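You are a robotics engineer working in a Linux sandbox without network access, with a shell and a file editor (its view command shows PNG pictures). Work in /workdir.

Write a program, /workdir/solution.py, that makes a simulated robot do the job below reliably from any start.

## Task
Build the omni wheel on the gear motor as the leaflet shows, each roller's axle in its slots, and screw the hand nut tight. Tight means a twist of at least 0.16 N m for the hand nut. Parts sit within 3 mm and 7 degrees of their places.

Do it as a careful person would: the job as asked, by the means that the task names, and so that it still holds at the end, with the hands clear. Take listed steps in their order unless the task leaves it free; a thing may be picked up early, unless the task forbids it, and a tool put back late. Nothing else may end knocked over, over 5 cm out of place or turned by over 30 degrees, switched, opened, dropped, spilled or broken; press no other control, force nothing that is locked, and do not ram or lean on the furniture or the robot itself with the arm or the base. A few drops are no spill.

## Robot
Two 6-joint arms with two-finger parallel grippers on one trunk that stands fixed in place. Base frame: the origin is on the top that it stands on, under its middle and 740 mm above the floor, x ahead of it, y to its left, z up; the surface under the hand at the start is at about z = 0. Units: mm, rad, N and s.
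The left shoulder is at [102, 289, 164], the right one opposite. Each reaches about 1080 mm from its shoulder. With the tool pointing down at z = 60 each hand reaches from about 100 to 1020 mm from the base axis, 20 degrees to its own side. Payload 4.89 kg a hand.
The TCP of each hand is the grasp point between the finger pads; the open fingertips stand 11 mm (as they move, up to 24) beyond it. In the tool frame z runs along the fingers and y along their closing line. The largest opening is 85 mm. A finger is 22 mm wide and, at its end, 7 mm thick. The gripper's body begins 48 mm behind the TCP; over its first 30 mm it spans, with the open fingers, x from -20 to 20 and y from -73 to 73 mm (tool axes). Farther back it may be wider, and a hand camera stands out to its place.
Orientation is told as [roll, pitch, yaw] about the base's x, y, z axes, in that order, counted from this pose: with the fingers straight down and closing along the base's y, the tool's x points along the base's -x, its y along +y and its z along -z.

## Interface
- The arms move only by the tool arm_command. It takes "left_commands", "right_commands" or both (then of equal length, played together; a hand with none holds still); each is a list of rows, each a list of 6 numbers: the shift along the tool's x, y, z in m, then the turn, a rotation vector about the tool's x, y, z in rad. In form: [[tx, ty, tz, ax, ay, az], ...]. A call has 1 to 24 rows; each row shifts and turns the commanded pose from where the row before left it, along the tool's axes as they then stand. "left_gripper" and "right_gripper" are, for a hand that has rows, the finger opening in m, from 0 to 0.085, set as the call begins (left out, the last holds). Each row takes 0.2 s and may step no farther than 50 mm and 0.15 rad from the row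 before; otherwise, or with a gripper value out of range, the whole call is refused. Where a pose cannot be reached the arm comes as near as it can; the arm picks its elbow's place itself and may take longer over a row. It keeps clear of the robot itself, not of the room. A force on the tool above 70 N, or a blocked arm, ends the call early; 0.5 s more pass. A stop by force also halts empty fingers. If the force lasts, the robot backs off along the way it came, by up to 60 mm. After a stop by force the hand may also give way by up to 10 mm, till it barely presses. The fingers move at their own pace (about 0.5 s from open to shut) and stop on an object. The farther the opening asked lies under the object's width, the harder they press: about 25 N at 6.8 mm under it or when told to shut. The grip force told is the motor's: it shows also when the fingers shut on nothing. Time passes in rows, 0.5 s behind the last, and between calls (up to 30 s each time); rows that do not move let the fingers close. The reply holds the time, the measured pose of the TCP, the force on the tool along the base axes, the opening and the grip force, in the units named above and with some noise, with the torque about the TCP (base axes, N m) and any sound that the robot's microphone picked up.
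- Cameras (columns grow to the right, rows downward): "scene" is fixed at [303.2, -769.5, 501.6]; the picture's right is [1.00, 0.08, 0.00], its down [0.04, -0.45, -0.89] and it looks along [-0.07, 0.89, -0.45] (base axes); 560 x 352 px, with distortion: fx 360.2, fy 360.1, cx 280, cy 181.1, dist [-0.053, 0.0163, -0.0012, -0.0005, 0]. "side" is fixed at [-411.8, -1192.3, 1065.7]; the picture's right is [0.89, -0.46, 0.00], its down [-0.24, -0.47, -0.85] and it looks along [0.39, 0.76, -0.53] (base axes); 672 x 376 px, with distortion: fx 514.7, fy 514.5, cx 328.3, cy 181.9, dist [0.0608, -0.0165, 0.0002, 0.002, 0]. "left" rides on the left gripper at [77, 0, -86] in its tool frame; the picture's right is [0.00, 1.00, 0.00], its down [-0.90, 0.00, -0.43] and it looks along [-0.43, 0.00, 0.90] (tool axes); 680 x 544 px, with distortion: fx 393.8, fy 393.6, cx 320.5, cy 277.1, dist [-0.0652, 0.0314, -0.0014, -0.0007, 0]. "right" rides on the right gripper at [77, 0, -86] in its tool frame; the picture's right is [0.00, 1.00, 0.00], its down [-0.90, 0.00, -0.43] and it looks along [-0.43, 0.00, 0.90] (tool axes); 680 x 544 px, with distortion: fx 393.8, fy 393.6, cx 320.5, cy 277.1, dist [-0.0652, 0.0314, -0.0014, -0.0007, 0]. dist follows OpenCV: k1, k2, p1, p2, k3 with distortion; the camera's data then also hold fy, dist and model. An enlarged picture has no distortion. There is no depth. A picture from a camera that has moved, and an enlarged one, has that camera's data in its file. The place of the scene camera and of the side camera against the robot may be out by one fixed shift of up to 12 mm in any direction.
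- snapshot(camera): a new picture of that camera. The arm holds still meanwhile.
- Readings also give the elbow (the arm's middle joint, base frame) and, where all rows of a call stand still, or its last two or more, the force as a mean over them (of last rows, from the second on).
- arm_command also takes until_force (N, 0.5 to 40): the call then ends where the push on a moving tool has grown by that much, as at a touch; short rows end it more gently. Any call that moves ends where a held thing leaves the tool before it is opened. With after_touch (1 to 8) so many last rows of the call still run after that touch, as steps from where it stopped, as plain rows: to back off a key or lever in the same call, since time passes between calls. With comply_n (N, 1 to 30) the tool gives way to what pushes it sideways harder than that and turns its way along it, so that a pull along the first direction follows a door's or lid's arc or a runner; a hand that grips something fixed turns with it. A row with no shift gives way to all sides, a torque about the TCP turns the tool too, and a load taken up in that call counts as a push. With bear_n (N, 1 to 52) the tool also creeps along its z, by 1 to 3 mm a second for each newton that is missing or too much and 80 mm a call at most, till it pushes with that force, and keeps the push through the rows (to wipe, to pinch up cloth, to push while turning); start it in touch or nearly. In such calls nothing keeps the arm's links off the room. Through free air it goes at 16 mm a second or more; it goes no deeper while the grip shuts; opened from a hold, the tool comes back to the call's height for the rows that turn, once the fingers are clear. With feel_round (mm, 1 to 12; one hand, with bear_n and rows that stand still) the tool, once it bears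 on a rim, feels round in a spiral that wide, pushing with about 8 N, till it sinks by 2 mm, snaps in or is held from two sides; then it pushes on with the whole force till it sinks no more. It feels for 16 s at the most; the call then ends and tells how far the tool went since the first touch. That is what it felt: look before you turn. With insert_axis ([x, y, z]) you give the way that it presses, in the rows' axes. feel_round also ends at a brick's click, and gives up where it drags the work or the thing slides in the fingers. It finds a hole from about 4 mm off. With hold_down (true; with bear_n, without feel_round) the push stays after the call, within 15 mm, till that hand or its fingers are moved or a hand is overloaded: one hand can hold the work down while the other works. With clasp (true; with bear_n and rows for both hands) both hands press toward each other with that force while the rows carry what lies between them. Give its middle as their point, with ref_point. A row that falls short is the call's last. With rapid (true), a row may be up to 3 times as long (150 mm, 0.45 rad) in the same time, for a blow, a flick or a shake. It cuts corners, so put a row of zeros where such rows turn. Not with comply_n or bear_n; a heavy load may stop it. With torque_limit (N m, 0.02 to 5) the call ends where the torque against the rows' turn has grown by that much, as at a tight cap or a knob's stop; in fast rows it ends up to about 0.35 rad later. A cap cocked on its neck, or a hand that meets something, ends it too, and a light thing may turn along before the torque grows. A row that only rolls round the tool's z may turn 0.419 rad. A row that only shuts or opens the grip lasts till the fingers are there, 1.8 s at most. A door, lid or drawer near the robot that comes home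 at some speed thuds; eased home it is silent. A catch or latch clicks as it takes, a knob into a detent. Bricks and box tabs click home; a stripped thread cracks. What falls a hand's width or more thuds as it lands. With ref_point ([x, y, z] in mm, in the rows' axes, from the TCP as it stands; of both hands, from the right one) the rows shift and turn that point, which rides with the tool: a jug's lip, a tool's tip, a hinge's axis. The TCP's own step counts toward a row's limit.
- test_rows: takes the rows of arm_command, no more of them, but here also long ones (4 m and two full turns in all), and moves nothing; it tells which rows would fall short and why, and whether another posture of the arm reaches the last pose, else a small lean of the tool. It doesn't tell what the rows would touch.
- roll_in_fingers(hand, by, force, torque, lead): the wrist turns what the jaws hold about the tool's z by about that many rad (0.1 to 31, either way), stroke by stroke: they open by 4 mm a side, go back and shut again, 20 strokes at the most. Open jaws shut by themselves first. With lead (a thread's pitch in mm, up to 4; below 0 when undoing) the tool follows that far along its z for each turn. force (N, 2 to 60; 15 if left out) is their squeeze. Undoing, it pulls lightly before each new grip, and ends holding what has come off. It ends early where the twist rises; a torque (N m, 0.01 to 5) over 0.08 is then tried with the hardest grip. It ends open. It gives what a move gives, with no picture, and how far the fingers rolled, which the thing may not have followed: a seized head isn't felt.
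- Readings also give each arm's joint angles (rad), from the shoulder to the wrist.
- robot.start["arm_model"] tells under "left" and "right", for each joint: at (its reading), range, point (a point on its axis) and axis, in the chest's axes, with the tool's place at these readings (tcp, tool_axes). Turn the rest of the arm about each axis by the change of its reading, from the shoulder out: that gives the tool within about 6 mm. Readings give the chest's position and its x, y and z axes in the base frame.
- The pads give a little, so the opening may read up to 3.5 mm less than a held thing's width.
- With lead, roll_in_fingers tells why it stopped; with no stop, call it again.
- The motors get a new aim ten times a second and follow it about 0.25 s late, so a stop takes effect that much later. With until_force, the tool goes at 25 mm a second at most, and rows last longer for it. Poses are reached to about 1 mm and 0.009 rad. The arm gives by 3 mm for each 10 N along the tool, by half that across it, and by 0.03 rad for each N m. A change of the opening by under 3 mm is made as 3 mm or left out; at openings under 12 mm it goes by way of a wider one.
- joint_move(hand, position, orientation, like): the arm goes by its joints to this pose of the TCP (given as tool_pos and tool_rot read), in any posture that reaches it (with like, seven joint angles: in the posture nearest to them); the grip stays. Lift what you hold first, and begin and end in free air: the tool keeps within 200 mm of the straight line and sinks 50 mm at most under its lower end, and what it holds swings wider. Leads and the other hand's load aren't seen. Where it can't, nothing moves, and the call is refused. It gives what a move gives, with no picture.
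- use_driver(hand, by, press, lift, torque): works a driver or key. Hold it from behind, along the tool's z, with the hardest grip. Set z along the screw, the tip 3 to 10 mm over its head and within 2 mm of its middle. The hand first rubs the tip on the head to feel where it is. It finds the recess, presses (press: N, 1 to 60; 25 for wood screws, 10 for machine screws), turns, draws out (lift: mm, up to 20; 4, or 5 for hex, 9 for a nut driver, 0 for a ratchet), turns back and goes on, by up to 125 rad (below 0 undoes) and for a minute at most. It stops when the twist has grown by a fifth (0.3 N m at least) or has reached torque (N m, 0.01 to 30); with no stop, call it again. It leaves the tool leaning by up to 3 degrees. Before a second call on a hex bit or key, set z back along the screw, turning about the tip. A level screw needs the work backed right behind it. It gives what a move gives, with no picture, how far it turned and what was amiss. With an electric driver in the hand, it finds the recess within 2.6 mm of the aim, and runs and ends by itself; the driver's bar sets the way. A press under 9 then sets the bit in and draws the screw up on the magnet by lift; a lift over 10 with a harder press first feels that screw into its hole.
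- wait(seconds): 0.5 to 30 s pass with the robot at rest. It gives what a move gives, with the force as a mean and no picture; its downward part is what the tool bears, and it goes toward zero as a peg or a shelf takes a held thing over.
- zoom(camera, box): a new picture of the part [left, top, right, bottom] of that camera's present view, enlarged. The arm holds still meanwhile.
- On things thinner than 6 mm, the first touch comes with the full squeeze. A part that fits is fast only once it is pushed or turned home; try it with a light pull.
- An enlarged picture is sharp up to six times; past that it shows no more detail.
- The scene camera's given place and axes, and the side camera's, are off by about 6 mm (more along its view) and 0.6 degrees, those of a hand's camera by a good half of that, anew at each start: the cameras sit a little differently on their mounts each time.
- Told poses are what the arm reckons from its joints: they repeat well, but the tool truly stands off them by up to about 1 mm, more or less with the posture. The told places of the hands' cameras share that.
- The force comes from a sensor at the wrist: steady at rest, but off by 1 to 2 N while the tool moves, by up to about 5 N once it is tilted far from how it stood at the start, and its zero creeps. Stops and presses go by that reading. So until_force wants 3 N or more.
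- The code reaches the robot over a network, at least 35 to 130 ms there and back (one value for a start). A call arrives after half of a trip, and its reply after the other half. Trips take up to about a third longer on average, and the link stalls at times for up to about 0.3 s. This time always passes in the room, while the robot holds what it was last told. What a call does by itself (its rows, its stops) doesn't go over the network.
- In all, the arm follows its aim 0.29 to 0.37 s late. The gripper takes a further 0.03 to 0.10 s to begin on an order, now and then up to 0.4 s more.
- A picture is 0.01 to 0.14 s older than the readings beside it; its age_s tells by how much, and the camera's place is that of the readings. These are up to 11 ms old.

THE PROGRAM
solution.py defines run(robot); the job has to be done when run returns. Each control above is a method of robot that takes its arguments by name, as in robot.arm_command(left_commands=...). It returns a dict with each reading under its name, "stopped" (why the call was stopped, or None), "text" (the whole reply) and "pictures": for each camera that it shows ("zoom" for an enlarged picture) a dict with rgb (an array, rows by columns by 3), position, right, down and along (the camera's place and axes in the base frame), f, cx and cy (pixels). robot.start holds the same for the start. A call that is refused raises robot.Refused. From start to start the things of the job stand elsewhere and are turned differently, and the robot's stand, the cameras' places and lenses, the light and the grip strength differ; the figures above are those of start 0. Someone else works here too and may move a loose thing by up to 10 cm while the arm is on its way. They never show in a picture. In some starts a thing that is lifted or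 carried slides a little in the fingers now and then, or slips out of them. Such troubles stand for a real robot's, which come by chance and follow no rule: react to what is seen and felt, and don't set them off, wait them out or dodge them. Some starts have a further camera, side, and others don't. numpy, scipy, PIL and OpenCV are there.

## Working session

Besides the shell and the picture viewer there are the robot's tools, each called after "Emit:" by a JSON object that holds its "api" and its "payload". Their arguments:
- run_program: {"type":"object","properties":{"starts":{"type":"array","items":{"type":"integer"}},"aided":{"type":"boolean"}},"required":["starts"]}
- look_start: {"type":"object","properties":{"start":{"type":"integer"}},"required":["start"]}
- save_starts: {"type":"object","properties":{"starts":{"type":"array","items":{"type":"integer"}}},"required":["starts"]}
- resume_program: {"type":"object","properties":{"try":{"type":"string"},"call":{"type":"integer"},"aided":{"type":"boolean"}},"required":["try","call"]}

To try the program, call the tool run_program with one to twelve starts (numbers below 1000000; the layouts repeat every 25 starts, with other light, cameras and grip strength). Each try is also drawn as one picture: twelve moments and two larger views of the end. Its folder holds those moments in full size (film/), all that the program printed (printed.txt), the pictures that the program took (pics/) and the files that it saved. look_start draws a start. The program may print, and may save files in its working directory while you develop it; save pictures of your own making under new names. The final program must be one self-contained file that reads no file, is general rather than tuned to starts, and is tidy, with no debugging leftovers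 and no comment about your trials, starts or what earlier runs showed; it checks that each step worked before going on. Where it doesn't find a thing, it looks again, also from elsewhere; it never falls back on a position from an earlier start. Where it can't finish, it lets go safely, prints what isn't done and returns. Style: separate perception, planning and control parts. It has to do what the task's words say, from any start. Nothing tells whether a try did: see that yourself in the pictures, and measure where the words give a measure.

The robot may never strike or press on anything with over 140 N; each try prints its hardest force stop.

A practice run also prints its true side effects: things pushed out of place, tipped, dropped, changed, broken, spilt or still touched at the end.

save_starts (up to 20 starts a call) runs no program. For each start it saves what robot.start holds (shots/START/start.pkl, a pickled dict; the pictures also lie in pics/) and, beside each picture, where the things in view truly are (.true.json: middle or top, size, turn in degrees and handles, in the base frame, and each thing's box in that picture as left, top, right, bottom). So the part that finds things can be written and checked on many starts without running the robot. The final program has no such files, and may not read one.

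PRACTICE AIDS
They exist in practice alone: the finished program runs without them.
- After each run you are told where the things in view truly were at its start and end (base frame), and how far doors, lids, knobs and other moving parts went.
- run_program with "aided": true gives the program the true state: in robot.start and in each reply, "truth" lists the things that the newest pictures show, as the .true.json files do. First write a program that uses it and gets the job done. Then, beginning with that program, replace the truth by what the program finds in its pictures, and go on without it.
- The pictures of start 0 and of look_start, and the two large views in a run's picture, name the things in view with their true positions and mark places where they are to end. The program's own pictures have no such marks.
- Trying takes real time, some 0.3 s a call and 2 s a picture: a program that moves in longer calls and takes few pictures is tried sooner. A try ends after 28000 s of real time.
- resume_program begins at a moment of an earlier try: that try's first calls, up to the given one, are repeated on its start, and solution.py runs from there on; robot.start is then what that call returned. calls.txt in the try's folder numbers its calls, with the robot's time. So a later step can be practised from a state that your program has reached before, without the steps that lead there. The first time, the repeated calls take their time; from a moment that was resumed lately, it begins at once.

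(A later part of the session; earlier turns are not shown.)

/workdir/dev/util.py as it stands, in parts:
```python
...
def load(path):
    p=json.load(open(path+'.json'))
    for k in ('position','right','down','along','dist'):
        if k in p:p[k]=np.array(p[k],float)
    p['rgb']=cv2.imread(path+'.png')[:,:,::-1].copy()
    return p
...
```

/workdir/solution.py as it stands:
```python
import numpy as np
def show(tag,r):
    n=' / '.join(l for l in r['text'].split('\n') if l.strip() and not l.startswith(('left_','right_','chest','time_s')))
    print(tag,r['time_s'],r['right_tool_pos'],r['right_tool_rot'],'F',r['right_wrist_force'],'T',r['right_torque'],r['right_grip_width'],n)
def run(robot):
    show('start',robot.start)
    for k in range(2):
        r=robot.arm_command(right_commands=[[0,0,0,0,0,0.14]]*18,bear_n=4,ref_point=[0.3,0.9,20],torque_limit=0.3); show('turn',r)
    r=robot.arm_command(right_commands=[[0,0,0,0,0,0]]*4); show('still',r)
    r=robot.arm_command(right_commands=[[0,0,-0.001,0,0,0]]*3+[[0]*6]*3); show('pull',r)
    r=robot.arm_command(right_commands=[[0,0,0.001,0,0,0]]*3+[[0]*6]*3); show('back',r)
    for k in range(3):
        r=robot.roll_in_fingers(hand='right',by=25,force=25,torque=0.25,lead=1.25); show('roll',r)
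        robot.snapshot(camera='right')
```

```bash
cd /workdir; cat src/d_plan.py src/e_control.py
```

```text
# ======================================================================================
# Planning
# ======================================================================================

TOOL_DOWN = np.diag([-1.0, 1.0, -1.0, 1.0])
WRIST_HEIGHT, WRIST_OFFSET = 242.0, 127.0
TRAVEL_HEIGHT, STAND_OFF = 175.0, 85.0
FINGER_GAP = 4.0


@dataclass(eq=False)
class Grasp:
    """A way to take a thing: the thing's pose (one of its like-looking ones) and the tool's pose in it."""

    thing: Thing
    pose: np.ndarray
    hold: np.ndarray
    cost: float

    @property
    def tool(self):
        return self.pose @ self.hold


def clearance(shape, pose, things):
    """How near the shape at pose comes to any of the things; 10 mm stands for more."""
    corners = apply(pose, np.vstack(shape.corners))
    gap = 10.0
    for thing in things:
        other = thing.kind.shape
        local = apply(inverse(thing.pose), corners)
        if np.any(local.min(axis=0) > other.extent[-1] + gap) or np.any(local.max(axis=0) < other.extent[0] - gap):
            continue
        points = apply(inverse(pose) @ thing.pose, other.skin)
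        points = points[np.all((points > shape.extent[0] - gap) & (points < shape.extent[-1] + gap), axis=1)]
        if len(points):
            gap = min(gap, shape.distance(points), other.distance(local))
    return gap


def hand_clearance(tool, kind, things):
    """The room that the hand has at a tool pose, holding a kind of thing or opened round it, and on its way there."""
    gap = 10.0
    for width, back in ((kind.width + 2 * FINGER_GAP, 0), (kind.width, 0),
                        *((kind.width + 2 * FINGER_GAP, back) for back in (12, 25, 45))):
        hand, pose = hand_shape(round(width)), tool @ shift(z=-back)
        gap = min(gap, clearance(hand, pose, things), apply(pose, hand.corners[0])[:, 2].min() + 1,
                  apply(pose, hand.corners[4])[:, 2].min() + 1)
        if gap < 0:
            break
    return gap


def like_poses(kind):
    """The turns that leave a kind of thing looking the same, each with the cost of the lean it gives the hand."""
    if kind is not ROLLER:
        return [(turn(k * FIFTH * Z), 0.0) for k in range(5)]
    return [(turn(flip * Z) @ turn(roll * X), abs(roll))
            for flip in (0, np.pi) for roll in np.linspace(-0.48, 0.48, 9)]


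def holds(kind):
    """The tool poses, in a kind's frame, at which the fingers can take it, each with its cost."""
    reach = finger_reach(kind.width)
    if kind is ROLLER:
        return [(turn(pitch * Y) @ shift(z=reach + kind.tips + shallower) @ TOOL_DOWN, 1.5 * abs(pitch) + shallower / 10)
                for pitch in (0, -0.2, 0.2, -0.4, 0.4) for shallower in (0, 2, 3.5)]
    if kind is NUT:
        centres = [shift(1.5, 0, kind.tips) @ turn(side * np.pi / 2 * Z) for side in (-1, 1)]
    else:
        centres = [turn(kind.spoke * Z) @ shift(36.5 if kind is GREEN else 38.5, 0, kind.tips)]
    return [(centre @ turn(pitch * Y) @ shift(z=reach + 11 * abs(np.tan(pitch)) * (kind is not NUT)) @ TOOL_DOWN, 2 * abs(pitch))
            for centre in centres for pitch in ((0, -0.2, 0.2, -0.4, 0.4) if kind is NUT else (0, -0.2, 0.2))]


class Reach:
    """Where one arm stands, and the routes on which its joints stay within their ranges."""

    def __init__(self, base, outward):
        self.base, self.outward = np.array(base[:2], float), outward

    def coordinates(self, tool):
        """The wrist's bearing and distance from the arm's foot, the tool's height, its yaw and its lean."""
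        upright = tool @ TOOL_DOWN
        axis = upright[:3, 2]
        lean = unit(np.cross(Z, axis)) * tilt_of(upright)
        offset = (place_of(tool) + WRIST_HEIGHT * axis)[:2] - self.base
        bearing, distance = np.arctan2(offset[1], offset[0]), np.linalg.norm(offset)
        heading = self.heading(bearing, distance)
        yaw = heading + wrap(yaw_of(turn(-lean) @ upright) - heading)
        return np.array([bearing, distance, tool[2, 3], yaw, *lean[:2]])

    def heading(self, bearing, distance):
        return bearing + self.outward * np.arcsin(min(WRIST_OFFSET / distance, 1))

    def twist(self, tool):
        """How far the last joint is turned from its middle."""
        bearing, distance, _, yaw, _, _ = self.coordinates(tool)
        return yaw - self.heading(bearing, distance)

    def tool_at(self, bearing, distance, height, yaw, lean_x=0.0, lean_y=0.0):
        upright = turn((lean_x, lean_y, 0)) @ turn(yaw * Z)
        wrist = self.base + distance * np.array([np.cos(bearing), np.sin(bearing)])
        return shift(*(wrist - WRIST_HEIGHT * upright[:2, 2]), height) @ upright @ TOOL_DOWN

    def route(self, start, goal):
        """Up, round the arm's foot at a safe height, and down to goal."""
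        first, last = self.coordinates(start), self.coordinates(goal)
        if gap_between(start, goal) < 12 and np.abs(first - last)[3:].max() < 0.15:
            return [goal]
        first[2], last[2] = max(first[2], TRAVEL_HEIGHT), max(last[2], TRAVEL_HEIGHT)
        legs = int(np.clip(np.abs(last - first)[[0, 3]].max() / 0.3, 2, 16))
        return [self.tool_at(*point) for point in np.linspace(first, last, legs + 1)] + [goal]

    def parking(self, far):
        """A pose where the arm is out of the other's way: ahead of its foot, or far, behind the robot."""
        bearing, distance = (self.outward * 2.52, 450) if far else (0, 360)
        return self.tool_at(bearing, distance, 420, self.heading(bearing, distance))

    def effort(self, start, goal):
        """The cost of turning the hand from start to goal, and of ending near the last joint's limit."""
        twist = self.twist(goal)
        return 0.01 * abs(twist - self.twist(start)) + 0.015 * abs(twist) + 10 * max(abs(twist) - 2.85, 0)


def grasps(thing, obstacles, reach, start, margin):
    """Grasps of a thing that leave the hand a margin of room, the easiest first."""
    options = [Grasp(thing, thing.pose @ like, hold, lean + cost)
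               for like, lean in like_poses(thing.kind) for hold, cost in holds(thing.kind)]
    near = [other for other in obstacles if other is not thing and gap_between(other.pose, thing.pose) < 260]
    for grasp in sorted(options, key=lambda option: option.cost + reach.effort(start, option.tool)):
        if hand_clearance(grasp.tool, thing.kind, near) >= margin:
            yield grasp


def settings(kind, seat, hold, obstacles, reach, start):
    """The like-looking poses of a seat, those first in which the hand, with its hold, has the most room."""
    def cost(option):
        like, lean = option
        tool = seat @ like @ hold
        return lean + reach.effort(start, tool) + 0.2 * max(5 - hand_clearance(tool, kind, obstacles), 0)

    return [like for like, _ in sorted(like_poses(kind), key=cost)]


def way_out(thing, obstacles):
    """Shifts that take a thing from where it lies into free air, sideways first if something hangs over it."""
    def room(start, end):
        return min(clearance(thing.kind.shape, shift(*step) @ thing.pose, obstacles)
                   for step in np.linspace(start, end, int(np.linalg.norm(end - start) / 7) + 2))

    raised = 4 * Z
    ways = [[step, step + 110 * Z] for step in
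            [raised] + [raised + aside for distance in (8, 16, 28, 45) for aside in ring(distance, 0, 12)]]
    for margin in (4, 1.5):
        for aside, above in ways:
            if room(aside + 12 * Z, above) >= margin and room(raised, aside) >= min(margin, room(raised, raised)) - 0.5:
                return [raised, aside, aside + 30 * Z]
    return [raised, 30 * Z]


def roller_seats(plate):
    """The poses of the five rollers in a plate's frame, in an order that keeps the plate balanced."""
    height = plate.top - AXLE_DEPTH
    return [turn((plate.spoke + (k + 0.5) * FIFTH) * Z) @ shift(SLOT_RADIUS, 0, height) @ turn(np.pi / 2 * Z)
            for k in (0, 2, 4, 1, 3)]


# ======================================================================================
# Control
# ======================================================================================


class Trouble(Exception):
    """A step went wrong in a way that looking again and trying again may mend."""


class Arm:
    """One arm with its gripper and its camera."""

    def __init__(self, robot, side):
        self.robot, self.side = robot, side
        self.reach = Reach(robot.start["arm_model"][side]["point"][0], 1 if side == "left" else -1)
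        self.offset = np.zeros(3)
        self.note(robot.start)
        self.aim = self.pose
        self.lens = Picture(robot.start["pictures"][side])
        self.mount = inverse(self.pose) @ self.lens.told
        self.correction = None

    def note(self, reply):
        """Take in the readings of a reply, and return why its call was stopped, if it was."""
        self.pose = shift(*self.offset + reply[f"{self.side}_tool_pos"])
        self.pose[:3, :3] = Rotation.from_euler("xyz", reply[f"{self.side}_tool_rot"]).as_matrix() @ TOOL_DOWN[:3, :3]
        self.force = np.array(reply[f"{self.side}_wrist_force"], float)
        self.torque = np.array(reply[f"{self.side}_torque"], float)
        self.width = reply[f"{self.side}_grip_width"]
        self.reply = reply  #DEV
        return reply.get("stopped")

    def rows(self, poses):
        steps = [inverse(before) @ after for before, after in zip([self.aim] + poses, poses)]
        return {f"{self.side}_commands": [[*map(float, place_of(s) / 1000), *map(float, rotvec_of(s))] for s in steps]}

    def can_follow(self, poses):
        try:
            return "fall short" not in self.robot.test_rows(**self.rows(poses))["text"]
        except self.robot.Refused:
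            return False

    def play(self, poses, opening=None, **options):
        """Send one row for each pose. Returns why the robot stopped early, or None."""
        if opening is not None:
            options[f"{self.side}_gripper"] = float(np.clip(opening, 0, 85)) / 1000
        for first in range(0, len(poses), 24):
            batch, start = poses[first:first + 24], self.aim
            stopped = self.note(self.robot.arm_command(**self.rows(batch), **options))
            self.aim = batch[-1]
            if DEV.notes(self.reply): print("   note:", DEV.notes(self.reply), "| at", tfmt(self.pose), self.force, self.width)  #DEV
            if stopped:
                way = unit(place_of(self.aim) - place_of(start))
                on_line = shift(*way * (way @ (place_of(self.pose) - place_of(self.aim)))) @ self.aim
                self.aim = on_line if self.is_at(on_line, 1.5) else self.pose
                return stopped
        return None

    def straight(self, waypoints, stride=45.0):
        """Poses no more than a row apart on straight legs through the waypoints."""
        poses = []
        for start, end in zip([self.aim] + waypoints, waypoints):
            step = inverse(start) @ end
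            way = np.concatenate([place_of(step), rotvec_of(step)])
            count = int(np.ceil(max(np.linalg.norm(way[:3]) / stride, np.linalg.norm(way[3:]) / 0.14) - 1e-6))
            poses += [start @ nudge(way * (k + 1) / count) for k in range(count)]
        return poses or waypoints[-1:]

    def move(self, *waypoints, stride=45.0, opening=None):
        """Go through free air and come to rest at the last waypoint."""
        goal = waypoints[-1]
        stopped = self.play(self.straight(list(waypoints), stride) + [goal], opening)
        if not stopped and not self.is_at(goal, 1.5):
            print("   off aim", tfmt(goal), "at", tfmt(self.pose), self.force)  #DEV
            self.aim = self.pose
            if self.is_at(goal, 8):
                stopped = self.play(self.straight([goal]) + [goal])
        if stopped or not self.is_at(goal, 3):
            self.aim = self.pose
            raise Trouble(f"the {self.side} arm didn't get where it was sent ({stopped or 'out of reach'})")
        miss = inverse(self.aim) @ self.pose
        self.aim = self.aim @ nudge(0.3 * np.concatenate([place_of(miss), rotvec_of(miss)]))

    def is_at(self, goal, slack=1):
        miss = inverse(goal) @ self.pose
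        return np.linalg.norm(place_of(miss)) < 1.3 * slack and np.linalg.norm(rotvec_of(miss)) < 0.013 * slack

    def travel(self, goal, opening=None, stride=45.0):
        self.move(*self.reach.route(self.aim, goal), opening=opening, stride=stride)

    def feel(self, goal, force=4.0, stride=2.0):
        """Go straight and slowly to goal, and stop at a touch. Returns how far short of goal the tool stands."""
        way = unit(place_of(goal) - place_of(self.aim))
        stopped = self.play(self.straight([goal], stride), until_force=force)
        if stopped and "as much as was asked" not in stopped:
            raise Trouble(f"the {self.side} arm was stopped ({stopped})")
        return float(way @ (place_of(goal) - place_of(self.pose)))

    def take_offset(self, offset):
        """Count this arm's readings as shifted by offset from now on."""
        self.offset = self.offset + offset
        self.pose, self.aim = shift(*offset) @ self.pose, shift(*offset) @ self.aim

    def grip(self, opening):
        self.play([self.aim] * 3, opening)
        print("   grip", opening, "->", self.width, self.reply[self.side + "_grasp_force"], self.force)  #DEV

    def look(self, *things):
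        """A picture from the hand's camera, enlarged round the things if there are any."""
        request = None
        if things:
            corners = np.vstack([apply(thing.pose, thing.kind.shape.skin[::7]) for thing in things])
            local = apply(inverse(self.pose @ self.mount), corners)
            pixels = self.lens.pixels(local)
            low, high = pixels.min(axis=0), pixels.max(axis=0)
            half = self.lens.size * max((high - low + 28 * self.lens.focal / local[:, 2].mean()) / self.lens.size) / 2
            if half[0] < 0.4 * self.lens.size[0]:
                middle = np.clip((low + high) / 2, half, self.lens.size - half)
                request = [int(value) for value in (*(middle - half), *(middle + half))]
        reply = self.robot.zoom(camera=self.side, box=request) if request else self.robot.snapshot(camera=self.side)
        picture = Picture(reply["pictures"]["zoom" if request else self.side], self.correction, self.offset)
        picture.screens = [(hand_shape(round(self.width), True), self.pose)]
        return picture

    def viewpoint(self, target, distance, yaw, pitch):
        """The tool pose from which target shows in the clear part of the picture."""
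        attitude = turn(yaw * Z) @ turn(pitch * Y) @ TOOL_DOWN
        return shift(*target - apply(attitude @ self.mount, distance * unit(np.array([0, -0.2, 1])))) @ attitude
```

```bash
cd /workdir; cat src/f_job.py; cat dev/build.py; cat dev/t_find.py | head -80
```

```text
# ======================================================================================
# The job
# ======================================================================================

BENCH = (-40, -520, 570, 640)
SURVEY_VIEWS = [((370, -130, 340), 0, 0.55), ((370, -170, 340), 0, 0), ((370, 260, 340), 0, 0.5), ((370, 290, 340), 0, 0)]


class GiveUp(Exception):
    """The job can't be finished."""


class Job:
    def __init__(self, robot):
        self.left, self.right = Arm(robot, "left"), Arm(robot, "right")
        self.active = None
        self.built = []
        self.loose = []

    def use(self, arm):
        if arm is not self.active:
            idle = self.left if arm is self.right else self.right
            idle.travel(idle.reach.parking(False))
            if idle is self.left:
                idle.travel(idle.reach.parking(True))
            if self.active:
                arm.travel(arm.reach.parking(False))
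            self.active = arm
        if arm.correction is None and self.built:
            self.calibrate(arm)
        return arm

    def find_motor(self):
        arm = self.use(self.right)
        for place, yaw, pitch in SURVEY_VIEWS:
            arm.travel(level(place, yaw) @ turn(pitch * Y) @ TOOL_DOWN, 85)
            found = find(arm.look(), MOTOR, BENCH)
            if found and found[0][1] > 1.3:
                motor = found[0][0]
                motor.pose[2, 3] = 0
                self.built = [motor, Thing(SHAFT, motor.pose)]
                return self.calibrate(arm, True)
        raise GiveUp("the gear motor wasn't found")

    def calibrate(self, arm, first=False):
        axis = self.built[0].place
        heading = arm.reach.heading(*arm.reach.coordinates(level(axis) @ TOOL_DOWN)[:2])
        pictures = []
        for twist, pitch in ((0, 0.3), (-1.5, -0.1), (0, -0.2), (1.6, 0.1)):
            arm.travel(arm.viewpoint(axis + 55 * Z, 235, heading - arm.reach.outward * twist, pitch), 85)
            pictures.append(arm.look(*self.built))
        if first:
            correction, (motor,), _ = calibrate(pictures, self.built[:1])
            for picture in pictures:
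                picture.pose = picture.told @ correction
            shafts = [fit(pictures, Thing(SHAFT, motor.pose @ turn(yaw * Z)), (0, 0, 0, 0, 0, 0.1), [motor], (2, 1))
                      for yaw in np.arange(8) * FIFTH / 8]
            print(['%.1f/%.2f' % (np.degrees(yaw_of(s.pose)), u) for s, u in shafts])  #DEV
            self.built = [motor, max(shafts, key=lambda entry: entry[1])[0]]
        arm.correction, things, support = calibrate(pictures, self.built)
        print("calibrated", arm.side, fmt(arm.correction), [fmt(t.pose) for t in things], support)  #DEV
        if first:
            self.built = things
        else:
            arm.take_offset(self.built[1].place - things[1].place)

    def survey(self):
        arm = self.use(self.right)
        wanted = {kind: count - sum(thing.kind is kind for thing in self.built)
                  for kind, count in ((BLUE, 1), (WHITE, 1), (GREEN, 1), (NUT, 1), (ROLLER, 10))}
        found = []
        for place, yaw, pitch in SURVEY_VIEWS:
            arm.travel(level(place, yaw) @ turn(pitch * Y) @ TOOL_DOWN, 85)
            picture = arm.look()
            for kind, count in wanted.items():
                if count:
                    found += find(picture, kind, BENCH, count, self.built)
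        self.loose = []
        for thing, mark in sorted(found, key=lambda entry: -entry[1]):
            same = [other for other in self.loose if other.kind is thing.kind]
            if len(same) < wanted[thing.kind] and all(gap_between(thing.pose, other.pose) > 22 for other in same):
                thing.pose[2, 3] = thing.kind.rest
                self.loose.append(thing)
                print("  ", thing.kind.name, fmt(thing.pose), round(mark, 2))  #DEV

    def obstacles(self, thing=None):
        cradles = [Thing(CRADLE, thing.pose)] if thing and thing.kind is ROLLER and thing.pose[2, 3] > 17 else []
        return self.built + [other for other in self.loose if other is not thing] + cradles

    def choose(self, kind):
        axis = self.built[1].pose
        things = sorted((thing for thing in self.loose if thing.kind is kind), key=lambda t: gap_between(t.pose, axis))
        for margin in (2.0, 0.8):
            for thing in things:
                arms = [self.right, self.left] if kind is not BLUE else [self.left, self.right]
                for arm in arms:
                    for n, grasp in enumerate(grasps(thing, self.obstacles(thing), arm.reach, arm.aim, margin)):
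                        self.use(arm)
                        above = grasp.tool @ shift(z=-STAND_OFF)
                        if arm.can_follow(arm.reach.route(arm.aim, above) + [grasp.tool, shift(z=100) @ grasp.tool]):
                            print("grasp", kind.name, arm.side, n, tfmt(grasp.tool), "cost %.2f" % grasp.cost, margin)  #DEV
                            return arm, grasp
        raise Trouble(f"no way to take the {kind.name}")

    def pick(self, kind):
        arm, grasp = self.choose(kind)
        thing = grasp.thing
        like = inverse(thing.pose) @ grasp.pose
        opening = kind.width + 2 * FINGER_GAP
        arm.travel(grasp.tool @ shift(z=-STAND_OFF), opening)
        picture = arm.look(thing)
        seen, support = fit([picture], thing, (4, 4, 0.3, 0, 0, 0.08), self.obstacles(thing), (6, 3, 1.5, 1))
        print("   close look", fmt(thing.pose), fmt(seen.pose), "%.2f" % support)  #DEV
        DEV.draw(picture, [seen], "pick")  #DEV
        if support < 0.6:
            raise Trouble(f"the {kind.name} isn't where it was")
        tool = seen.pose @ like @ grasp.hold
        arm.move(tool @ shift(z=-35))
        if arm.feel(tool, 5, 3.5) > 1.5:
            raise Trouble(f"the fingers met something at the {kind.name}")
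        arm.grip(0)
        if abs(arm.width - kind.width) > 4:
            raise Trouble(f"the fingers didn't close on the {kind.name}")
        self.loose.remove(thing)
        steps = way_out(seen, self.built + self.loose)
        arm.move(*[shift(*step) @ tool for step in steps], stride=10)
        return arm, grasp.hold

    def held(self, arm, kind, hold, picture):
        spread = (3, 0.5, 2, 0, 0.1, 0.04) if kind is ROLLER else (3, 3, 3, 0.06, 0.06, 0.06)
        thing, support = fit([picture], Thing(kind, arm.pose @ inverse(hold)), spread, (), (5, 3, 1.5, 1))
        print("   held", fmt(hold @ inverse(arm.pose) @ thing.pose), "%.2f" % support, arm.width)  #DEV
        return thing, inverse(thing.pose) @ arm.pose

    def setting(self, arm, kind, seat, hold):
        for like in settings(kind, seat, hold, self.obstacles(), arm.reach, arm.aim):
            tool = seat @ like @ hold
            if arm.can_follow(arm.reach.route(arm.aim, tool) + [tool @ shift(z=-STAND_OFF)]):
                print("   setting", tfmt(tool), hand_clearance(tool, kind, self.obstacles()))  #DEV
                return like
        raise Trouble(f"no way to bring the {kind.name} to its place")

    def mount_plate(self, kind):
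        arm, hold = self.pick(kind)
        shaft = self.built[1]
        below = [thing for thing in self.built if thing.kind in (BLUE, WHITE)]
        height = FLANGE_TOP + sum(thing.kind.top for thing in below)
        yaw = yaw_of(shaft.pose)
        if below:
            yaw += np.clip(wrap(yaw_of(below[-1].pose) - yaw, FIFTH), -0.045, 0.045)
        seat = level((*shaft.place[:2], height), yaw)
        seat = seat @ self.setting(arm, kind, seat, hold)
        arm.travel(shift(z=STUD_TOP + 14 - height) @ seat @ hold, stride=30)
        for hover in (STUD_TOP - 8, STUD_TOP - 10):
            picture = arm.look()
            thing, hold = self.held(arm, kind, hold, picture)
            DEV.draw(picture, [thing] + self.built, "hover")  #DEV
            arm.move(shift(z=hover - height) @ seat @ hold, stride=10)
        touched = arm.feel(shift(z=-2) @ seat @ hold, 6)
        print("   down", touched, fmt(arm.pose @ inverse(hold)), "seat", fmt(seat), arm.force, arm.torque)  #DEV
        self.release(arm, kind)
        picture = arm.look(Thing(kind, seat))
        plate, support = fit([picture], Thing(kind, seat), (2, 2, 2, 0.04, 0.04, 0.06), self.built)
        print("   seated", fmt(plate.pose), "%.2f" % support)  #DEV
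        self.built.append(plate)
        DEV.draw(picture, self.built, "seated")  #DEV

    def release(self, arm, kind):
        arm.grip(kind.width + 2 * FINGER_GAP - 1)
        arm.move(arm.aim @ shift(z=-20), stride=10)
        arm.move(arm.aim @ shift(z=20 - STAND_OFF))

    def mount_roller(self, plate, slot):
        arm, hold = self.pick(ROLLER)
        slot = slot @ self.setting(arm, ROLLER, plate.pose @ slot, hold)
        arm.travel(shift(z=26) @ plate.pose @ slot @ hold, stride=30)
        picture = arm.look()
        roller, hold = self.held(arm, ROLLER, hold, picture)
        others = [thing for thing in self.built if thing is not plate]
        seen, support = fit([picture], plate, (1.5, 1.5, 1, 0.03, 0.03, 0.04), others + [roller])
        print("   plate", fmt(seen.pose), "%.2f" % support)  #DEV
        plate.pose = seen.pose
        DEV.draw(picture, [roller] + self.built, "hover")  #DEV
        seat = plate.pose @ slot
        arm.move(shift(z=16) @ seat @ hold, stride=10)
        touched = arm.feel(shift(z=-1.5) @ seat @ hold, 3.5, 1.3)
        print("   down", touched, fmt(inverse(seat) @ arm.pose @ inverse(hold)), arm.force, arm.torque)  #DEV
        self.release(arm, ROLLER)
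        picture = arm.look(plate)
        plate.pose = fit([picture], plate, (1.5, 1.5, 1, 0.03, 0.03, 0.04), others + [Thing(ROLLER, seat)])[0].pose
        upright = plate.pose @ slot
        upright = upright @ turn(-np.arctan2(upright[2, 1], upright[2, 2]) * X)
        roller, support = fit([picture], Thing(ROLLER, upright), (2, 2, 2, 0, 0.08, 0.06), self.built)
        print("   seated", fmt(inverse(upright) @ roller.pose), "%.2f" % support, "plate", fmt(plate.pose))  #DEV
        self.built.append(roller)
        DEV.draw(picture, self.built, "seated")  #DEV

    def mount_nut(self):
        arm, hold = self.pick(NUT)
        shaft = self.built[1]
        seat = level((*shaft.place[:2], STUD_TOP))
        likes = [like for like, _ in like_poses(NUT)]
        seat = seat @ max(likes, key=lambda like: arm.reach.twist(seat @ like @ hold) - 9 * (arm.reach.twist(seat @ like @ hold) > 2.8))
        arm.travel(shift(z=25) @ seat @ hold, stride=30)
        picture = arm.look(Thing(NUT, arm.pose @ inverse(hold)), shaft)
        nut, hold = self.held(arm, NUT, hold, picture)
        DEV.draw(picture, [nut] + self.built, "nut")  #DEV
        arm.move(shift(z=6) @ seat @ hold, stride=10)
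        print("   nut ready", fmt(arm.pose @ inverse(hold)), "aim", arm.aim.tolist(), "hold", hold.tolist(), "seat", seat.tolist(), arm.reply["time_s"])  #DEV
        touched = arm.feel(shift(z=-6) @ seat @ hold, 3.5, 1.0)
        print("   down", touched, fmt(arm.pose @ inverse(hold)), arm.force, arm.torque)  #DEV

    def build(self):
        self.find_motor()
        self.survey()
        for kind in (BLUE, WHITE, GREEN):
            self.mount_plate(kind)
            plate = self.built[-1]
            for slot in roller_seats(kind) if kind is not GREEN else ():
                self.mount_roller(plate, slot)
        self.mount_nut()


def run(robot):
    job = Job(robot)
    try:
        job.build()
    except (Trouble, GiveUp) as reason:
        print(f"Not done: {reason}.")
import glob,sys
final='final' in sys.argv
out=''
for f in sorted(glob.glob('/workdir/src/*.py')):
    if 'dev' in f.split('/')[-1] and final: continue
    for l in open(f):
        if l.rstrip().endswith('#DEV') and final: continue
        out+=l
open('/workdir/solution.py' if 'lib' not in sys.argv else '/workdir/dev/lib.py','w').write(out.rstrip()+'\n')
import sys,glob,json,time;sys.path.insert(0,'/workdir/dev')
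from lib import *
from util import load
def truth(n):
    T={}
    for f in glob.glob(f'/workdir/shots/{n}/pics/*.true.json'):
        for t in json.load(open(f))['things']: T[(t['name'],tuple(t['centre']))]=t
    return list(T.values())
MOUNT=np.eye(4);MOUNT[:3,:3]=np.column_stack([[0,1,0],[-.9024,0,-.431],[-.431,0,.9024]]);MOUNT[:3,3]=77,0,-86
if __name__=='__main__':
  for n in map(int,sys.argv[1:]):
    T=truth(n);print('start',n)
    for f in sorted(glob.glob(f'/workdir/runs/006_start{n}/pics/0*[1-9]_*.json')):
        p=Picture(load(f[:-5]));p.screens=[(hand_shape(85),p.pose@inverse(MOUNT))];t0=time.time();line=''
        for k in (MOTOR,BLUE,WHITE,GREEN,NUT,ROLLER):
            DEV.scores.clear()
            poses=likely_poses(p,k,(-20,-480,600,660),k.rest,12 if k is ROLLER else 3)
            line+=' | '+k.name[:2]+': '
            for pose,sc in zip(poses,DEV.scores):
                th,sup=fit([p],Thing(k,pose),(4,4,5,0,0,.1),reaches=(4,2,1.5))
                c=[t['centre'] for t in T if t['name'].replace('spoke ','')==k.name] or [[270,80,0]]
                e=min(np.hypot(*(th.place-q)[:2]) for q in np.array(c))
                if sup>.45 and colour_share(p,th)>.7 or e<10: line+='%s%.2f/%.2f/%.2f '%('' if e<10 else 'X(%d,%d)'%tuple(th.place[:2]),sc,sup,colour_share(p,th))
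                
        print(' ',f[-14:],'%.1fs'%(time.time()-t0),line)
```

View /workdir/start0/pics/000_scene.png

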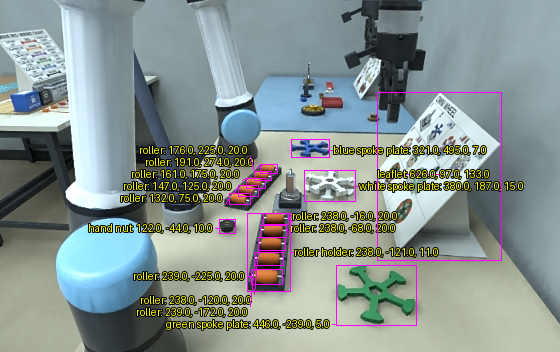

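```bash
cd /workdir; ls runs/011_start10 runs/011_start10/film runs/012_start10; cat runs/011_start10/printed.txt | cut -c1-200 | head -70; python3 - <<'E'
import sys;sys.path.insert(0,'dev')
import glob,json
for n in range(25):
    T={}
    for f in glob.glob(f'/workdir/shots/{n}/pics/*.true.json'):
        for t in json.load(open(f))['things']: T[(t['name'],tuple(t['centre']))]=t
    s=''
    for t in T.values():
        if 'roller'==t['name']: continue
        s+=' %s(%d,%d)'%(t['name'].replace(' spoke plate','')[:8],*t['centre'][:2])
    print(n,s)
E
```

```text
runs/011_start10:
calls.txt
dbg_001_pick.jpg
dbg_002_hover.jpg
dbg_003_hover.jpg
dbg_004_seated.jpg
dbg_005_pick.jpg
dbg_006_hover.jpg
dbg_007_seated.jpg
dbg_008_pick.jpg
dbg_009_hover.jpg
dbg_010_seated.jpg
dbg_011_pick.jpg
dbg_012_hover.jpg
dbg_013_seated.jpg
dbg_014_pick.jpg
dbg_015_hover.jpg
dbg_016_seated.jpg
dbg_017_pick.jpg
dbg_018_hover.jpg
dbg_019_seated.jpg
dbg_020_pick.jpg
dbg_021_hover.jpg
dbg_022_hover.jpg
dbg_023_seated.jpg
dbg_024_pick.jpg
dbg_025_hover.jpg
dbg_026_seated.jpg
dbg_027_pick.jpg
dbg_028_hover.jpg
dbg_029_seated.jpg
dbg_030_pick.jpg
dbg_031_hover.jpg
dbg_032_seated.jpg
dbg_033_pick.jpg
dbg_034_hover.jpg
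dbg_035_seated.jpg
dbg_036_pick.jpg
dbg_037_hover.jpg
dbg_038_seated.jpg
dbg_039_pick.jpg
dbg_040_hover.jpg
dbg_041_hover.jpg
dbg_042_seated.jpg
dbg_043_pick.jpg
dbg_044_nut.jpg
film
film.png
pics
printed.txt
solution.py

runs/011_start10/film:
00_0s.png
01_33s.png
02_55s.png
03_83s.png
04_108s.png
05_142s.png
06_171s.png
07_215s.png
08_256s.png
09_322s.png
10_381s.png
11_463s.png

runs/012_start10:
calls.txt
film
film.png
pics
printed.txt
solution.py
['1.4/0.66', '18.6/0.94', '18.7/0.93', '18.8/0.93', '27.6/0.69', '43.1/0.69', '53.4/0.66', '67.1/0.67']
calibrated right (2.2 -2.0 -2.4 | 0.1 -0.1 0.1) ['(270.3 128.9 -0.2 | 0.0 0.0 -0.1)', '(270.7 129.1 -0.1 | 0.0 0.0 17.9)'] 0.8534833000502531
   roller (196.9 374.0 20.0 | 0.0 0.0 172.7) 1.56
   hand nut (265.7 -159.3 0.0 | 0.0 0.0 66.1) 1.55
   roller (189.8 322.7 20.0 | 0.0 0.0 172.5) 1.51
   roller (208.6 479.4 20.0 | 0.0 0.0 173.2) 1.5
   green plate (411.1 -47.8 0.0 | 0.0 0.0 2.0) 1.48
   roller (183.0 271.2 20.0 | 0.0 0.0 172.6) 1.48
   roller (203.1 425.1 20.0 | 0.0 0.0 172.1) 1.48
   blue plate (380.7 529.0 0.0 | 0.0 0.0 43.9) 1.47
   roller (171.7 2.9 20.0 | 0.0 0.0 172.2) 1.44
   roller (164.6 -48.6 20.0 | 0.0 0.0 172.5) 1.43
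   roller (157.5 -100.0 20.0 | 0.0 0.0 172.4) 1.43
   roller (150.6 -151.4 20.0 | 0.0 0.0 172.3) 1.43
   white plate (386.0 178.7 0.0 | 0.0 0.0 68.0) 1.43
   roller (143.4 -204.4 20.0 | 0.0 0.0 172.2) 1.38
calibrated left (-0.4 1.9 0.8 | -0.0 0.1 -0.2) ['(268.2 130.1 -0.3 | 0.0 0.0 -0.1)', '(268.7 130.4 -0.1 | 0.0 0.0 17.7)'] 0.8353521230959651
grasp blue plate left 0 (408.5 555.7 27.0 | 0.0 0.0 43.9) cost 0.00 2.0
   close look (380.7 529.0 0.0 | 0.0 0.0 43.9) (380.5 528.5 -0.2 | 0.0 0.0 43.9) 0.62
   grip 0 -> 13.7 39.6 [-0.9  0.5  1.1]
   setting (293.3 97.9 73.0 | 0.0 0.0 -54.1) 5.069359991004639
   held (-2.5 0.2 -0.3 | -0.2 0.1 0.0) 0.94 13.7
   held (0.2 -0.3 0.1 | -0.0 -0.1 0.0) 0.95 13.7
   note: stopped in row 5 (left hand): TOUCH | at (295.2 96.0 72.6 | 0.2 0.0 -54.1) [-0.8  0.5  1.5] 13.7
   down 1.3899210097684818 (271.3 129.1 45.4 | 0.0 0.1 -54.1) seat (270.7 129.1 46.0 | 0.0 0.0 -54.1) [-0.8  0.5  1.5] [-0.01 -0.09  0.02]
   grip 20.0 -> 20.3 0.0 [-0.7  0.4  0.9]
   seated (271.6 128.9 44.7 | -0.1 -0.1 -54.1) 0.85
grasp roller right 0 (171.7 2.9 35.9 | 0.0 0.0 -7.8) cost 0.00 2.0
   close look (171.7 2.9 20.0 | 0.0 0.0 172.2) (172.1 3.2 19.9 | 0.0 0.0 172.3) 0.99
   grip 0 -> 27.7 39.4 [-0.1 -0.4  1.5]
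   setting (332.4 109.0 69.7 | 13.7 0.2 71.9) 3.6476084445382195
   held (-0.9 -0.7 -1.0 | 0.0 -0.7 -0.0) 0.82 27.7
   plate (271.0 129.6 44.8 | -0.0 -0.1 -54.2) 0.91
   down 0.19105812852318965 (0.4 -0.6 -1.2 | -0.2 -0.3 -0.0) [-0.6 -0.2  2. ] [ 0.04 -0.06 -0.01]
   grip 35.2 -> 35.1 0.1 [-0.4 -0.3  1.2]
   seated (0.2 0.4 -0.4 | -0.0 -0.3 0.2) 0.91 plate (270.4 129.6 44.4 | -0.1 -0.1 -54.2)
grasp roller right 0 (183.0 271.2 35.9 | 0.0 0.0 -7.4) cost 0.00 2.0
   close look (183.0 271.2 20.0 | 0.0 0.0 172.6) (182.8 271.7 20.0 | 0.0 0.0 172.3) 0.99
   grip 0 -> 27.7 40.1 [-0.4 -0.5  0.7]
   setting (233.0 181.5 69.2 | -13.9 0.1 35.8) 3.6476084445382178
   held (0.3 -0.9 -1.2 | 0.0 -0.6 -0.6) 0.88 27.7
   plate (271.1 128.6 45.1 | 0.1 -0.3 -54.2) 0.83
   down 0.22674659514515105 (-0.2 0.7 -1.1 | 0.0 0.3 -0.1) [-1.3  0.1  1.7] [ 0.07 -0.12  0.03]
   grip 35.2 -> 35.1 0.0 [-0.6 -0.2  0.7]
   seated (-0.2 -0.6 0.0 | -0.0 -0.6 0.2) 0.86 plate (271.1 128.8 44.9 | 0.1 -0.1 -54.2)
grasp roller right 0 (164.6 -48.6 35.9 | 0.0 0.0 -7.5) cost 0.00 2.0
   close look (164.6 -48.6 20.0 | 0.0 0.0 172.5) (165.4 -48.4 20.0 | 0.0 0.0 172.3) 0.97
   grip 0 -> 27.7 39.3 [-0.9 -0.4  0.9]
   setting (270.9 64.8 69.8 | 13.7 -0.1 -0.2) 3.647608444538214
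   held (-0.7 -0.8 -0.5 | 0.0 -0.5 -0.1) 0.82 27.7
   plate (271.0 129.2 44.9 | 0.0 -0.1 -54.2) 0.88
   down 0.8161370106431417 (-0.2 0.2 -0.7 | 0.1 0.0 0.2) [-0.3 -0.6  1.3] [-0.02 -0.06 -0.02]
   grip 35.2 -> 35.1 0.0 [-0.6 -0.3 -0.1]
   seated (-0.2 0.7 0.1 | -0.0 -0.1 0.1) 0.91 plate (271.2 129.3 44.6 | 0.0 -0.1 -53.9)
grasp roller right 0 (189.8 322.7 35.9 | 0.0 0.0 -7.5) cost 0.00 2.0
   close look (189.8 322.7 20.0 | 0.0 0.0 172.5) (189.6 323.1 20.0 | 0.0 0.0 172.4) 1.00
   grip 0 -> 27.7 39.7 [-0.5  0.3 -0.3]
   setting (308.7 181.1 69.5 | -13.8 -0.1 -35.9) 3.6476084445382053
   held (-0.1 -0.7 -0.4 | 0.0 -0.9 -0.0) 0.87 27.7
   plate (270.2 128.6 45.1 | -0.1 -0.2 -53.9) 0.87
   down 1.040968630939194 (-0.4 0.4 -0.4 | 0.1 0.2 -0.2) [0.  0.8 2. ] [-0.03 -0.1   0.01]
   grip 35.2 -> 35.1 0.0 [-0.2  0.5  1.2]
   seated (-0.1 -0.7 0.4 | -0.0 -0.5 0.1) 0.87 plate (270.4 128.5 45.1 | 0.0 -0.2 -53.9)
grasp roller right 0 (157.5 -100.0 35.9 | 0.0 0.0 -7.6) cost 0.00 2.0
   close look (157.5 -100.0 20.0 | 0.0 0.0 172.4) (158.6 -99.9 19.9 | 0.0 0.0 172.3) 0.93
   grip 0 -> 27.7 40.0 [-0.9  0.2  1. ]
   setting (209.6 108.7 69.9 | -13.8 0.2 108.1) 3.6476084445382195
   held (-1.1 -0.5 -1.3 | 0.0 1.0 0.2) 0.87 27.7
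   plate (271.3 129.5 44.9 | -0.0 -0.0 -53.9) 0.85
   down 0.9866540752889907 (-0.4 -0.1 -0.5 | -0.2 0.2 0.3) [-1.1 -0.3  2. ] [-0.05 -0.11  0.  ]
0  blue(321,495) white(380,187) green(446,-239) hand nut(122,-44) leaflet(626,97) roller h(238,-121)
1  blue(271,426) white(372,193) green(402,-56) hand nut(417,-227) leaflet(645,75)
2  blue(443,483) white(392,230) green(320,-209) hand nut(175,-270) leaflet(627,94)
3  blue(442,476) white(406,188) green(420,-189) hand nut(21,-147) leaflet(632,35) roller h(263,-132)
4  blue(411,465) white(407,188) green(398,-55) hand nut(148,-337) leaflet(626,42) roller h(188,-124)
5  blue(346,459) white(399,147) green(419,-142) hand nut(275,-305) leaflet(630,65)
6  blue(328,478) white(397,218) green(384,-28) hand nut(259,-283) leaflet(633,107) roller h(161,-98)
7  blue(473,430) white(352,241) green(388,-73) hand nut(314,-336) leaflet(641,-56) roller h(159,-110)
8  blue(307,489) white(334,267) green(396,37) hand nut(314,-348) leaflet(607,99)
9  blue(335,359) white(418,135) green(436,-160) hand nut(343,-327) leaflet(624,177)
10  blue(377,533) white(384,180) green(410,-41) hand nut(264,-158) leaflet(636,86) roller h(158,-100)
11  blue(475,483) white(389,215) green(398,-39) hand nut(300,-372) leaflet(628,67) roller h(185,-110)
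12  blue(322,473) white(438,194) green(314,-90) hand nut(330,-208) leaflet(635,45)
13  blue(319,368) white(374,134) green(402,-121) hand nut(269,-139) leaflet(646,-97)
14  blue(366,424) white(401,159) green(449,-263) hand nut(188,30) leaflet(646,136)
15  blue(483,444) white(437,159) green(422,-52) hand nut(305,-223) leaflet(650,-2)
16  blue(350,424) white(419,167) green(395,-100) hand nut(140,-289) leaflet(638,136)
17  blue(478,367) white(388,138) green(355,-134) hand nut(371,-315) leaflet(639,41)
18  blue(445,463) white(398,252) green(403,-16) hand nut(36,-120) leaflet(628,107) drive wh(335,1040)
19  blue(441,437) white(402,170) green(400,-167) hand nut(92,-169) leaflet(632,-5) roller h(235,-145)
20  blue(506,337) white(361,207) green(413,-8) hand nut(344,-309) leaflet(645,-20) roller h(165,-165)
21  blue(432,352) white(376,130) green(404,-160) hand nut(164,-61) leaflet(620,-52) roller h(258,-219)
22  blue(399,457) white(402,199) green(436,-137) hand nut(239,-326) leaflet(631,130) roller h(257,-121)
23  blue(371,349) white(388,133) green(390,-307) hand nut(139,-57) leaflet(629,-132)
24  blue(379,411) white(366,139) green(411,-185) hand nut(92,-36) leaflet(622,-50)
```

View /workdir/runs/011_start10/film.png

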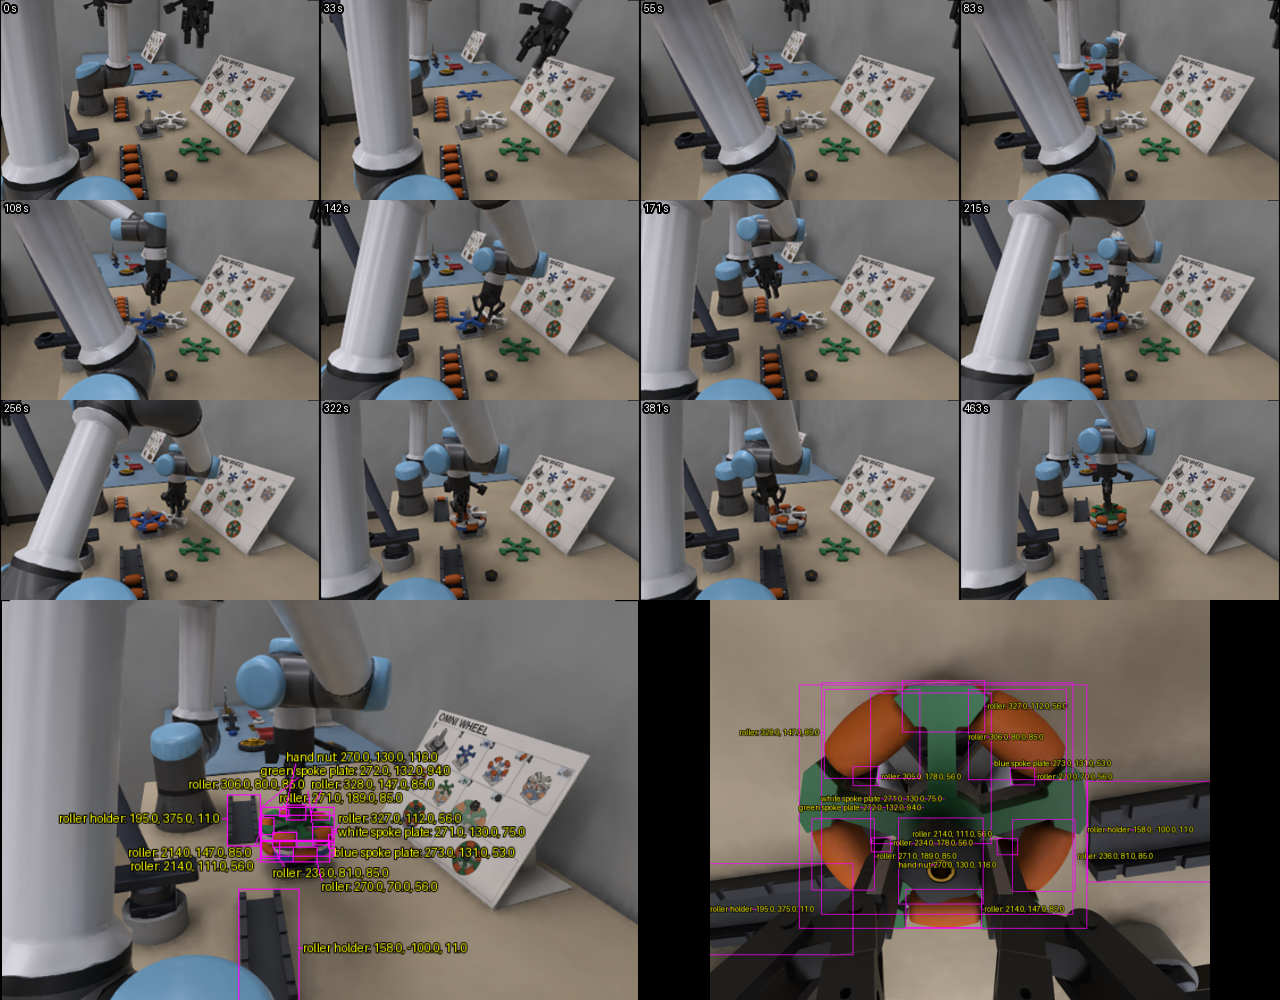

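```bash
cd /workdir; cat runs/011_start0/printed.txt | cut -c1-200 | tail -12; cat runs/011_start0/calls.txt | cut -c1-150| tail -22; echo; cat runs/012_start10/printed.txt | cut -c1-250 | tail -30; tail -30 runs/011_start5/printed.txt | cut -c1-200
```

```text
   roller (175.6 225.9 20.0 | 0.0 0.0 164.7) 1.52
   blue plate (324.8 497.1 0.0 | 0.0 0.0 37.8) 1.49
   green plate (449.4 -239.7 0.0 | 0.0 0.0 4.5) 1.49
   roller (131.9 74.3 20.0 | 0.0 0.0 163.5) 1.48
   hand nut (120.8 -43.0 0.0 | 0.0 0.0 30.9) 1.45
   roller (143.9 125.2 20.0 | 0.0 0.0 162.0) 1.45
   white plate (379.1 186.9 0.0 | 0.0 0.0 46.0) 1.42
calibrated left (0.5 2.9 -2.8 | 0.3 0.2 -0.2) ['(269.9 77.2 -0.1 | 0.0 0.0 -0.2)', '(270.1 77.3 0.0 | 0.0 0.0 17.7)'] 0.882430101725029
grasp blue plate left 0 (355.2 520.7 27.0 | 0.0 0.0 37.8) cost 0.00 2.0
   close look (324.8 497.1 0.0 | 0.0 0.0 37.8) (324.6 496.9 -0.2 | 0.0 0.0 37.8) 0.88
   note: stopped in row 9 (left hand): TOUCH | at (354.9 520.4 38.3 | 0.1 -0.1 37.9) [-0.1  0.   1.2] 20.5
Not done: the fingers met something at the blue plate.
18 35.4 s snapshot
19 39.9 s arm_command
20 39.9 s snapshot
21 42.8 s arm_command
22 42.9 s snapshot
23 48.4 s arm_command
24 53.9 s arm_command
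25 55.2 s arm_command
26 58.5 s arm_command
27 58.6 s zoom
28 62.0 s arm_command
29 62.0 s zoom
30 65.4 s arm_command
31 65.5 s zoom
32 69.4 s arm_command
33 69.5 s zoom
34 69.9 s test_rows
35 75.4 s arm_command
36 77.3 s arm_command
37 77.4 s zoom
38 78.9 s arm_command
39 81.3 s arm_command

start 462.6 [270.0, 129.8, 137.3] [-0.011, 0.005, 2.827] F [-0.7, 0.0, 1.4] T [0.04, -0.18, 0.0] 36.7 right joints allow a turn about the tool's z of: [4.887, -1.047] / stopped in row 13 (right hand): the force on the tool changed by as much as was a
turn 466.9 [270.3, 129.8, 136.6] [-0.002, -0.014, 0.312] F [0.7, 8.0, 2.9] T [-0.32, -0.25, 0.06] 36.7 right joints allow a turn about the tool's z of: [2.269, -3.665]
turn 471.3 [269.9, 129.6, 136.1] [0.005, 0.012, -2.082] F [0.7, 6.8, 3.2] T [-0.14, -0.3, 0.04] 36.7 right hand out of reach, approached as far as the arm can: row 18 (row 18: joint 6 at its end (1 is at the shoulder); short by 0.0 mm and 0.122 rad) 
still 472.9 [269.9, 129.6, 136.1] [0.005, 0.014, -2.082] F [0.5, 7.0, 3.0] T [-0.12, -0.42, 0.04] 36.7 right joints allow a turn about the tool's z of: [0.0, -6.109]
pull 474.8 [269.9, 129.6, 136.1] [0.001, 0.012, -2.084] F [0.5, 9.5, -4.1] T [0.05, -0.55, 0.05] 36.7 right joints allow a turn about the tool's z of: [0.0, -6.109]
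back 476.8 [270.0, 129.6, 136.1] [0.001, 0.012, -2.084] F [-0.5, 7.2, 2.6] T [0.11, -0.39, 0.05] 36.7 right joints allow a turn about the tool's z of: [0.0, -6.109]
roll 543.1 [270.0, 129.3, 133.3] [-0.007, -0.001, -1.732] F [-0.9, 0.1, -1.0] T [-0.01, -0.13, 0.01] 55.0 fingers rolled: 15.359 / strokes: 6
roll 610.4 [269.7, 128.9, 130.8] [0.007, 0.007, -1.723] F [-0.7, 0.1, -0.4] T [-0.02, -0.08, 0.02] 55.0 fingers rolled: 15.708 / strokes: 6
roll 635.3 [269.9, 129.7, 131.5] [-0.002, -0.007, -0.314] F [-1.2, -0.3, 0.1] T [0.03, -0.17, 0.03] 55.4 fingers rolled: 1.344 / strokes: 3 / stopped: the twist at the wrist rose to the torque asked for
   plate (270.1 80.2 59.8 | -0.3 0.0 18.0) 0.91
   down 1.2767215299421315 (-0.2 0.4 -0.3 | -0.1 -0.0 0.0) [ 0.4 -0.1  1.1] [ 0.07 -0.01  0.02]
   grip 35.2 -> 35.1 0.0 [ 0.2 -0.2  0.7]
   seated (-0.2 0.8 -1.1 | -0.0 -1.1 0.0) 0.87 plate (270.0 80.0 59.5 | -0.2 0.0 18.1)
grasp roller right 0 (196.5 -165.3 35.9 | 0.0 0.0 7.7) cost 0.00 2.0
   close look (196.5 -165.3 20.0 | 0.0 0.0 7.7) (197.9 -164.2 20.0 | 0.0 0.0 8.0) 0.94
   grip 0 -> 27.6 34.1 [ 0.1 -0.2  0.4]
   setting (329.0 99.5 99.7 | 6.9 0.2 108.1) 3.08773534637238
   held (-0.1 0.7 -1.0 | 0.0 -1.4 -0.2) 0.89 27.6
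   plate (269.9 78.7 59.7 | 0.0 -0.1 18.1) 0.89
   note: stopped in row 14 (right hand): TOUCH | at (330.1 98.3 103.2 | 6.7 1.2 108.7) [-1.   0.5  0.1] 27.6
   down 3.6800303294570025 (-0.4 -0.2 2.2 | -0.1 -0.1 0.2) [-1.   0.5  0.1] [ 0.02  0.05 -0.03]
   grip 35.2 -> 35.1 0.0 [ 0.1 -0.2 -0.1]
   seated (-0.7 0.2 -0.7 | -0.0 -0.1 0.1) 0.90 plate (269.9 78.6 59.7 | 0.0 -0.0 18.1)
   off aim (420.0 420.0 420.0 | 0.0 0.0 20.7) at (419.6 416.7 420.0 | 0.2 0.0 20.5) [0.1 0.8 0.1]
   off aim (-305.8 682.0 420.0 | 0.0 0.0 160.8) at (-306.8 681.6 417.2 | -0.1 0.1 160.8) [ 0.1  0.6 -0.2]
grasp roller right 0 (202.9 -219.1 35.9 | 0.0 0.0 8.0) cost 0.00 2.0
   close look (202.9 -219.1 20.0 | 0.0 0.0 8.0) (204.7 -217.3 20.0 | 0.0 0.0 8.0) 0.91
   grip 0 -> 27.6 33.5 [-0.2 -0.1  0.3]
   setting (209.0 98.2 99.6 | -13.7 -0.0 72.1) 3.6476084445382018
   held (-0.3 0.5 -1.0 | -0.0 -0.0 0.0) 0.84 27.6
   plate (270.3 79.7 59.9 | -0.2 -0.1 18.1) 0.89
   down 1.2591324543243618 (0.6 -0.2 -0.3 | 0.1 -0.0 0.0) [ 0.3 -0.4  2. ] [ 0.09  0.1  -0.01]
   grip 35.2 -> 35.1 0.0 [ 0.7 -0.7 -0.1]
   seated (0.3 -0.9 -0.9 | -0.0 -0.9 0.1) 0.79 plate (270.6 79.7 59.8 | -0.2 -0.1 18.1)
   off aim (420.0 -420.0 420.0 | 0.0 0.0 -20.7) at (418.4 -419.4 421.3 | 0.2 -0.3 -20.9) [ 0.  -0.3  0.1]
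grasp roller left 100 (83.0 296.8 37.2 | -27.5 0.0 -160.3) cost 0.83 0.8
   close look (80.0 305.3 20.0 | 0.0 0.0 19.7) (83.4 306.9 19.9 | 0.0 0.0 18.7) 0.98
   note: left hand out of reach, approached as far as the arm can: row 7 (row 7: the arm would meet the robot's body; short by 3.0 mm and 0.0 rad) | at (89.7 291.3 51.0 | -27.1 0.1 -161.3) [0.  0.9 0.
Not done: the fingers met something at the roller.
```

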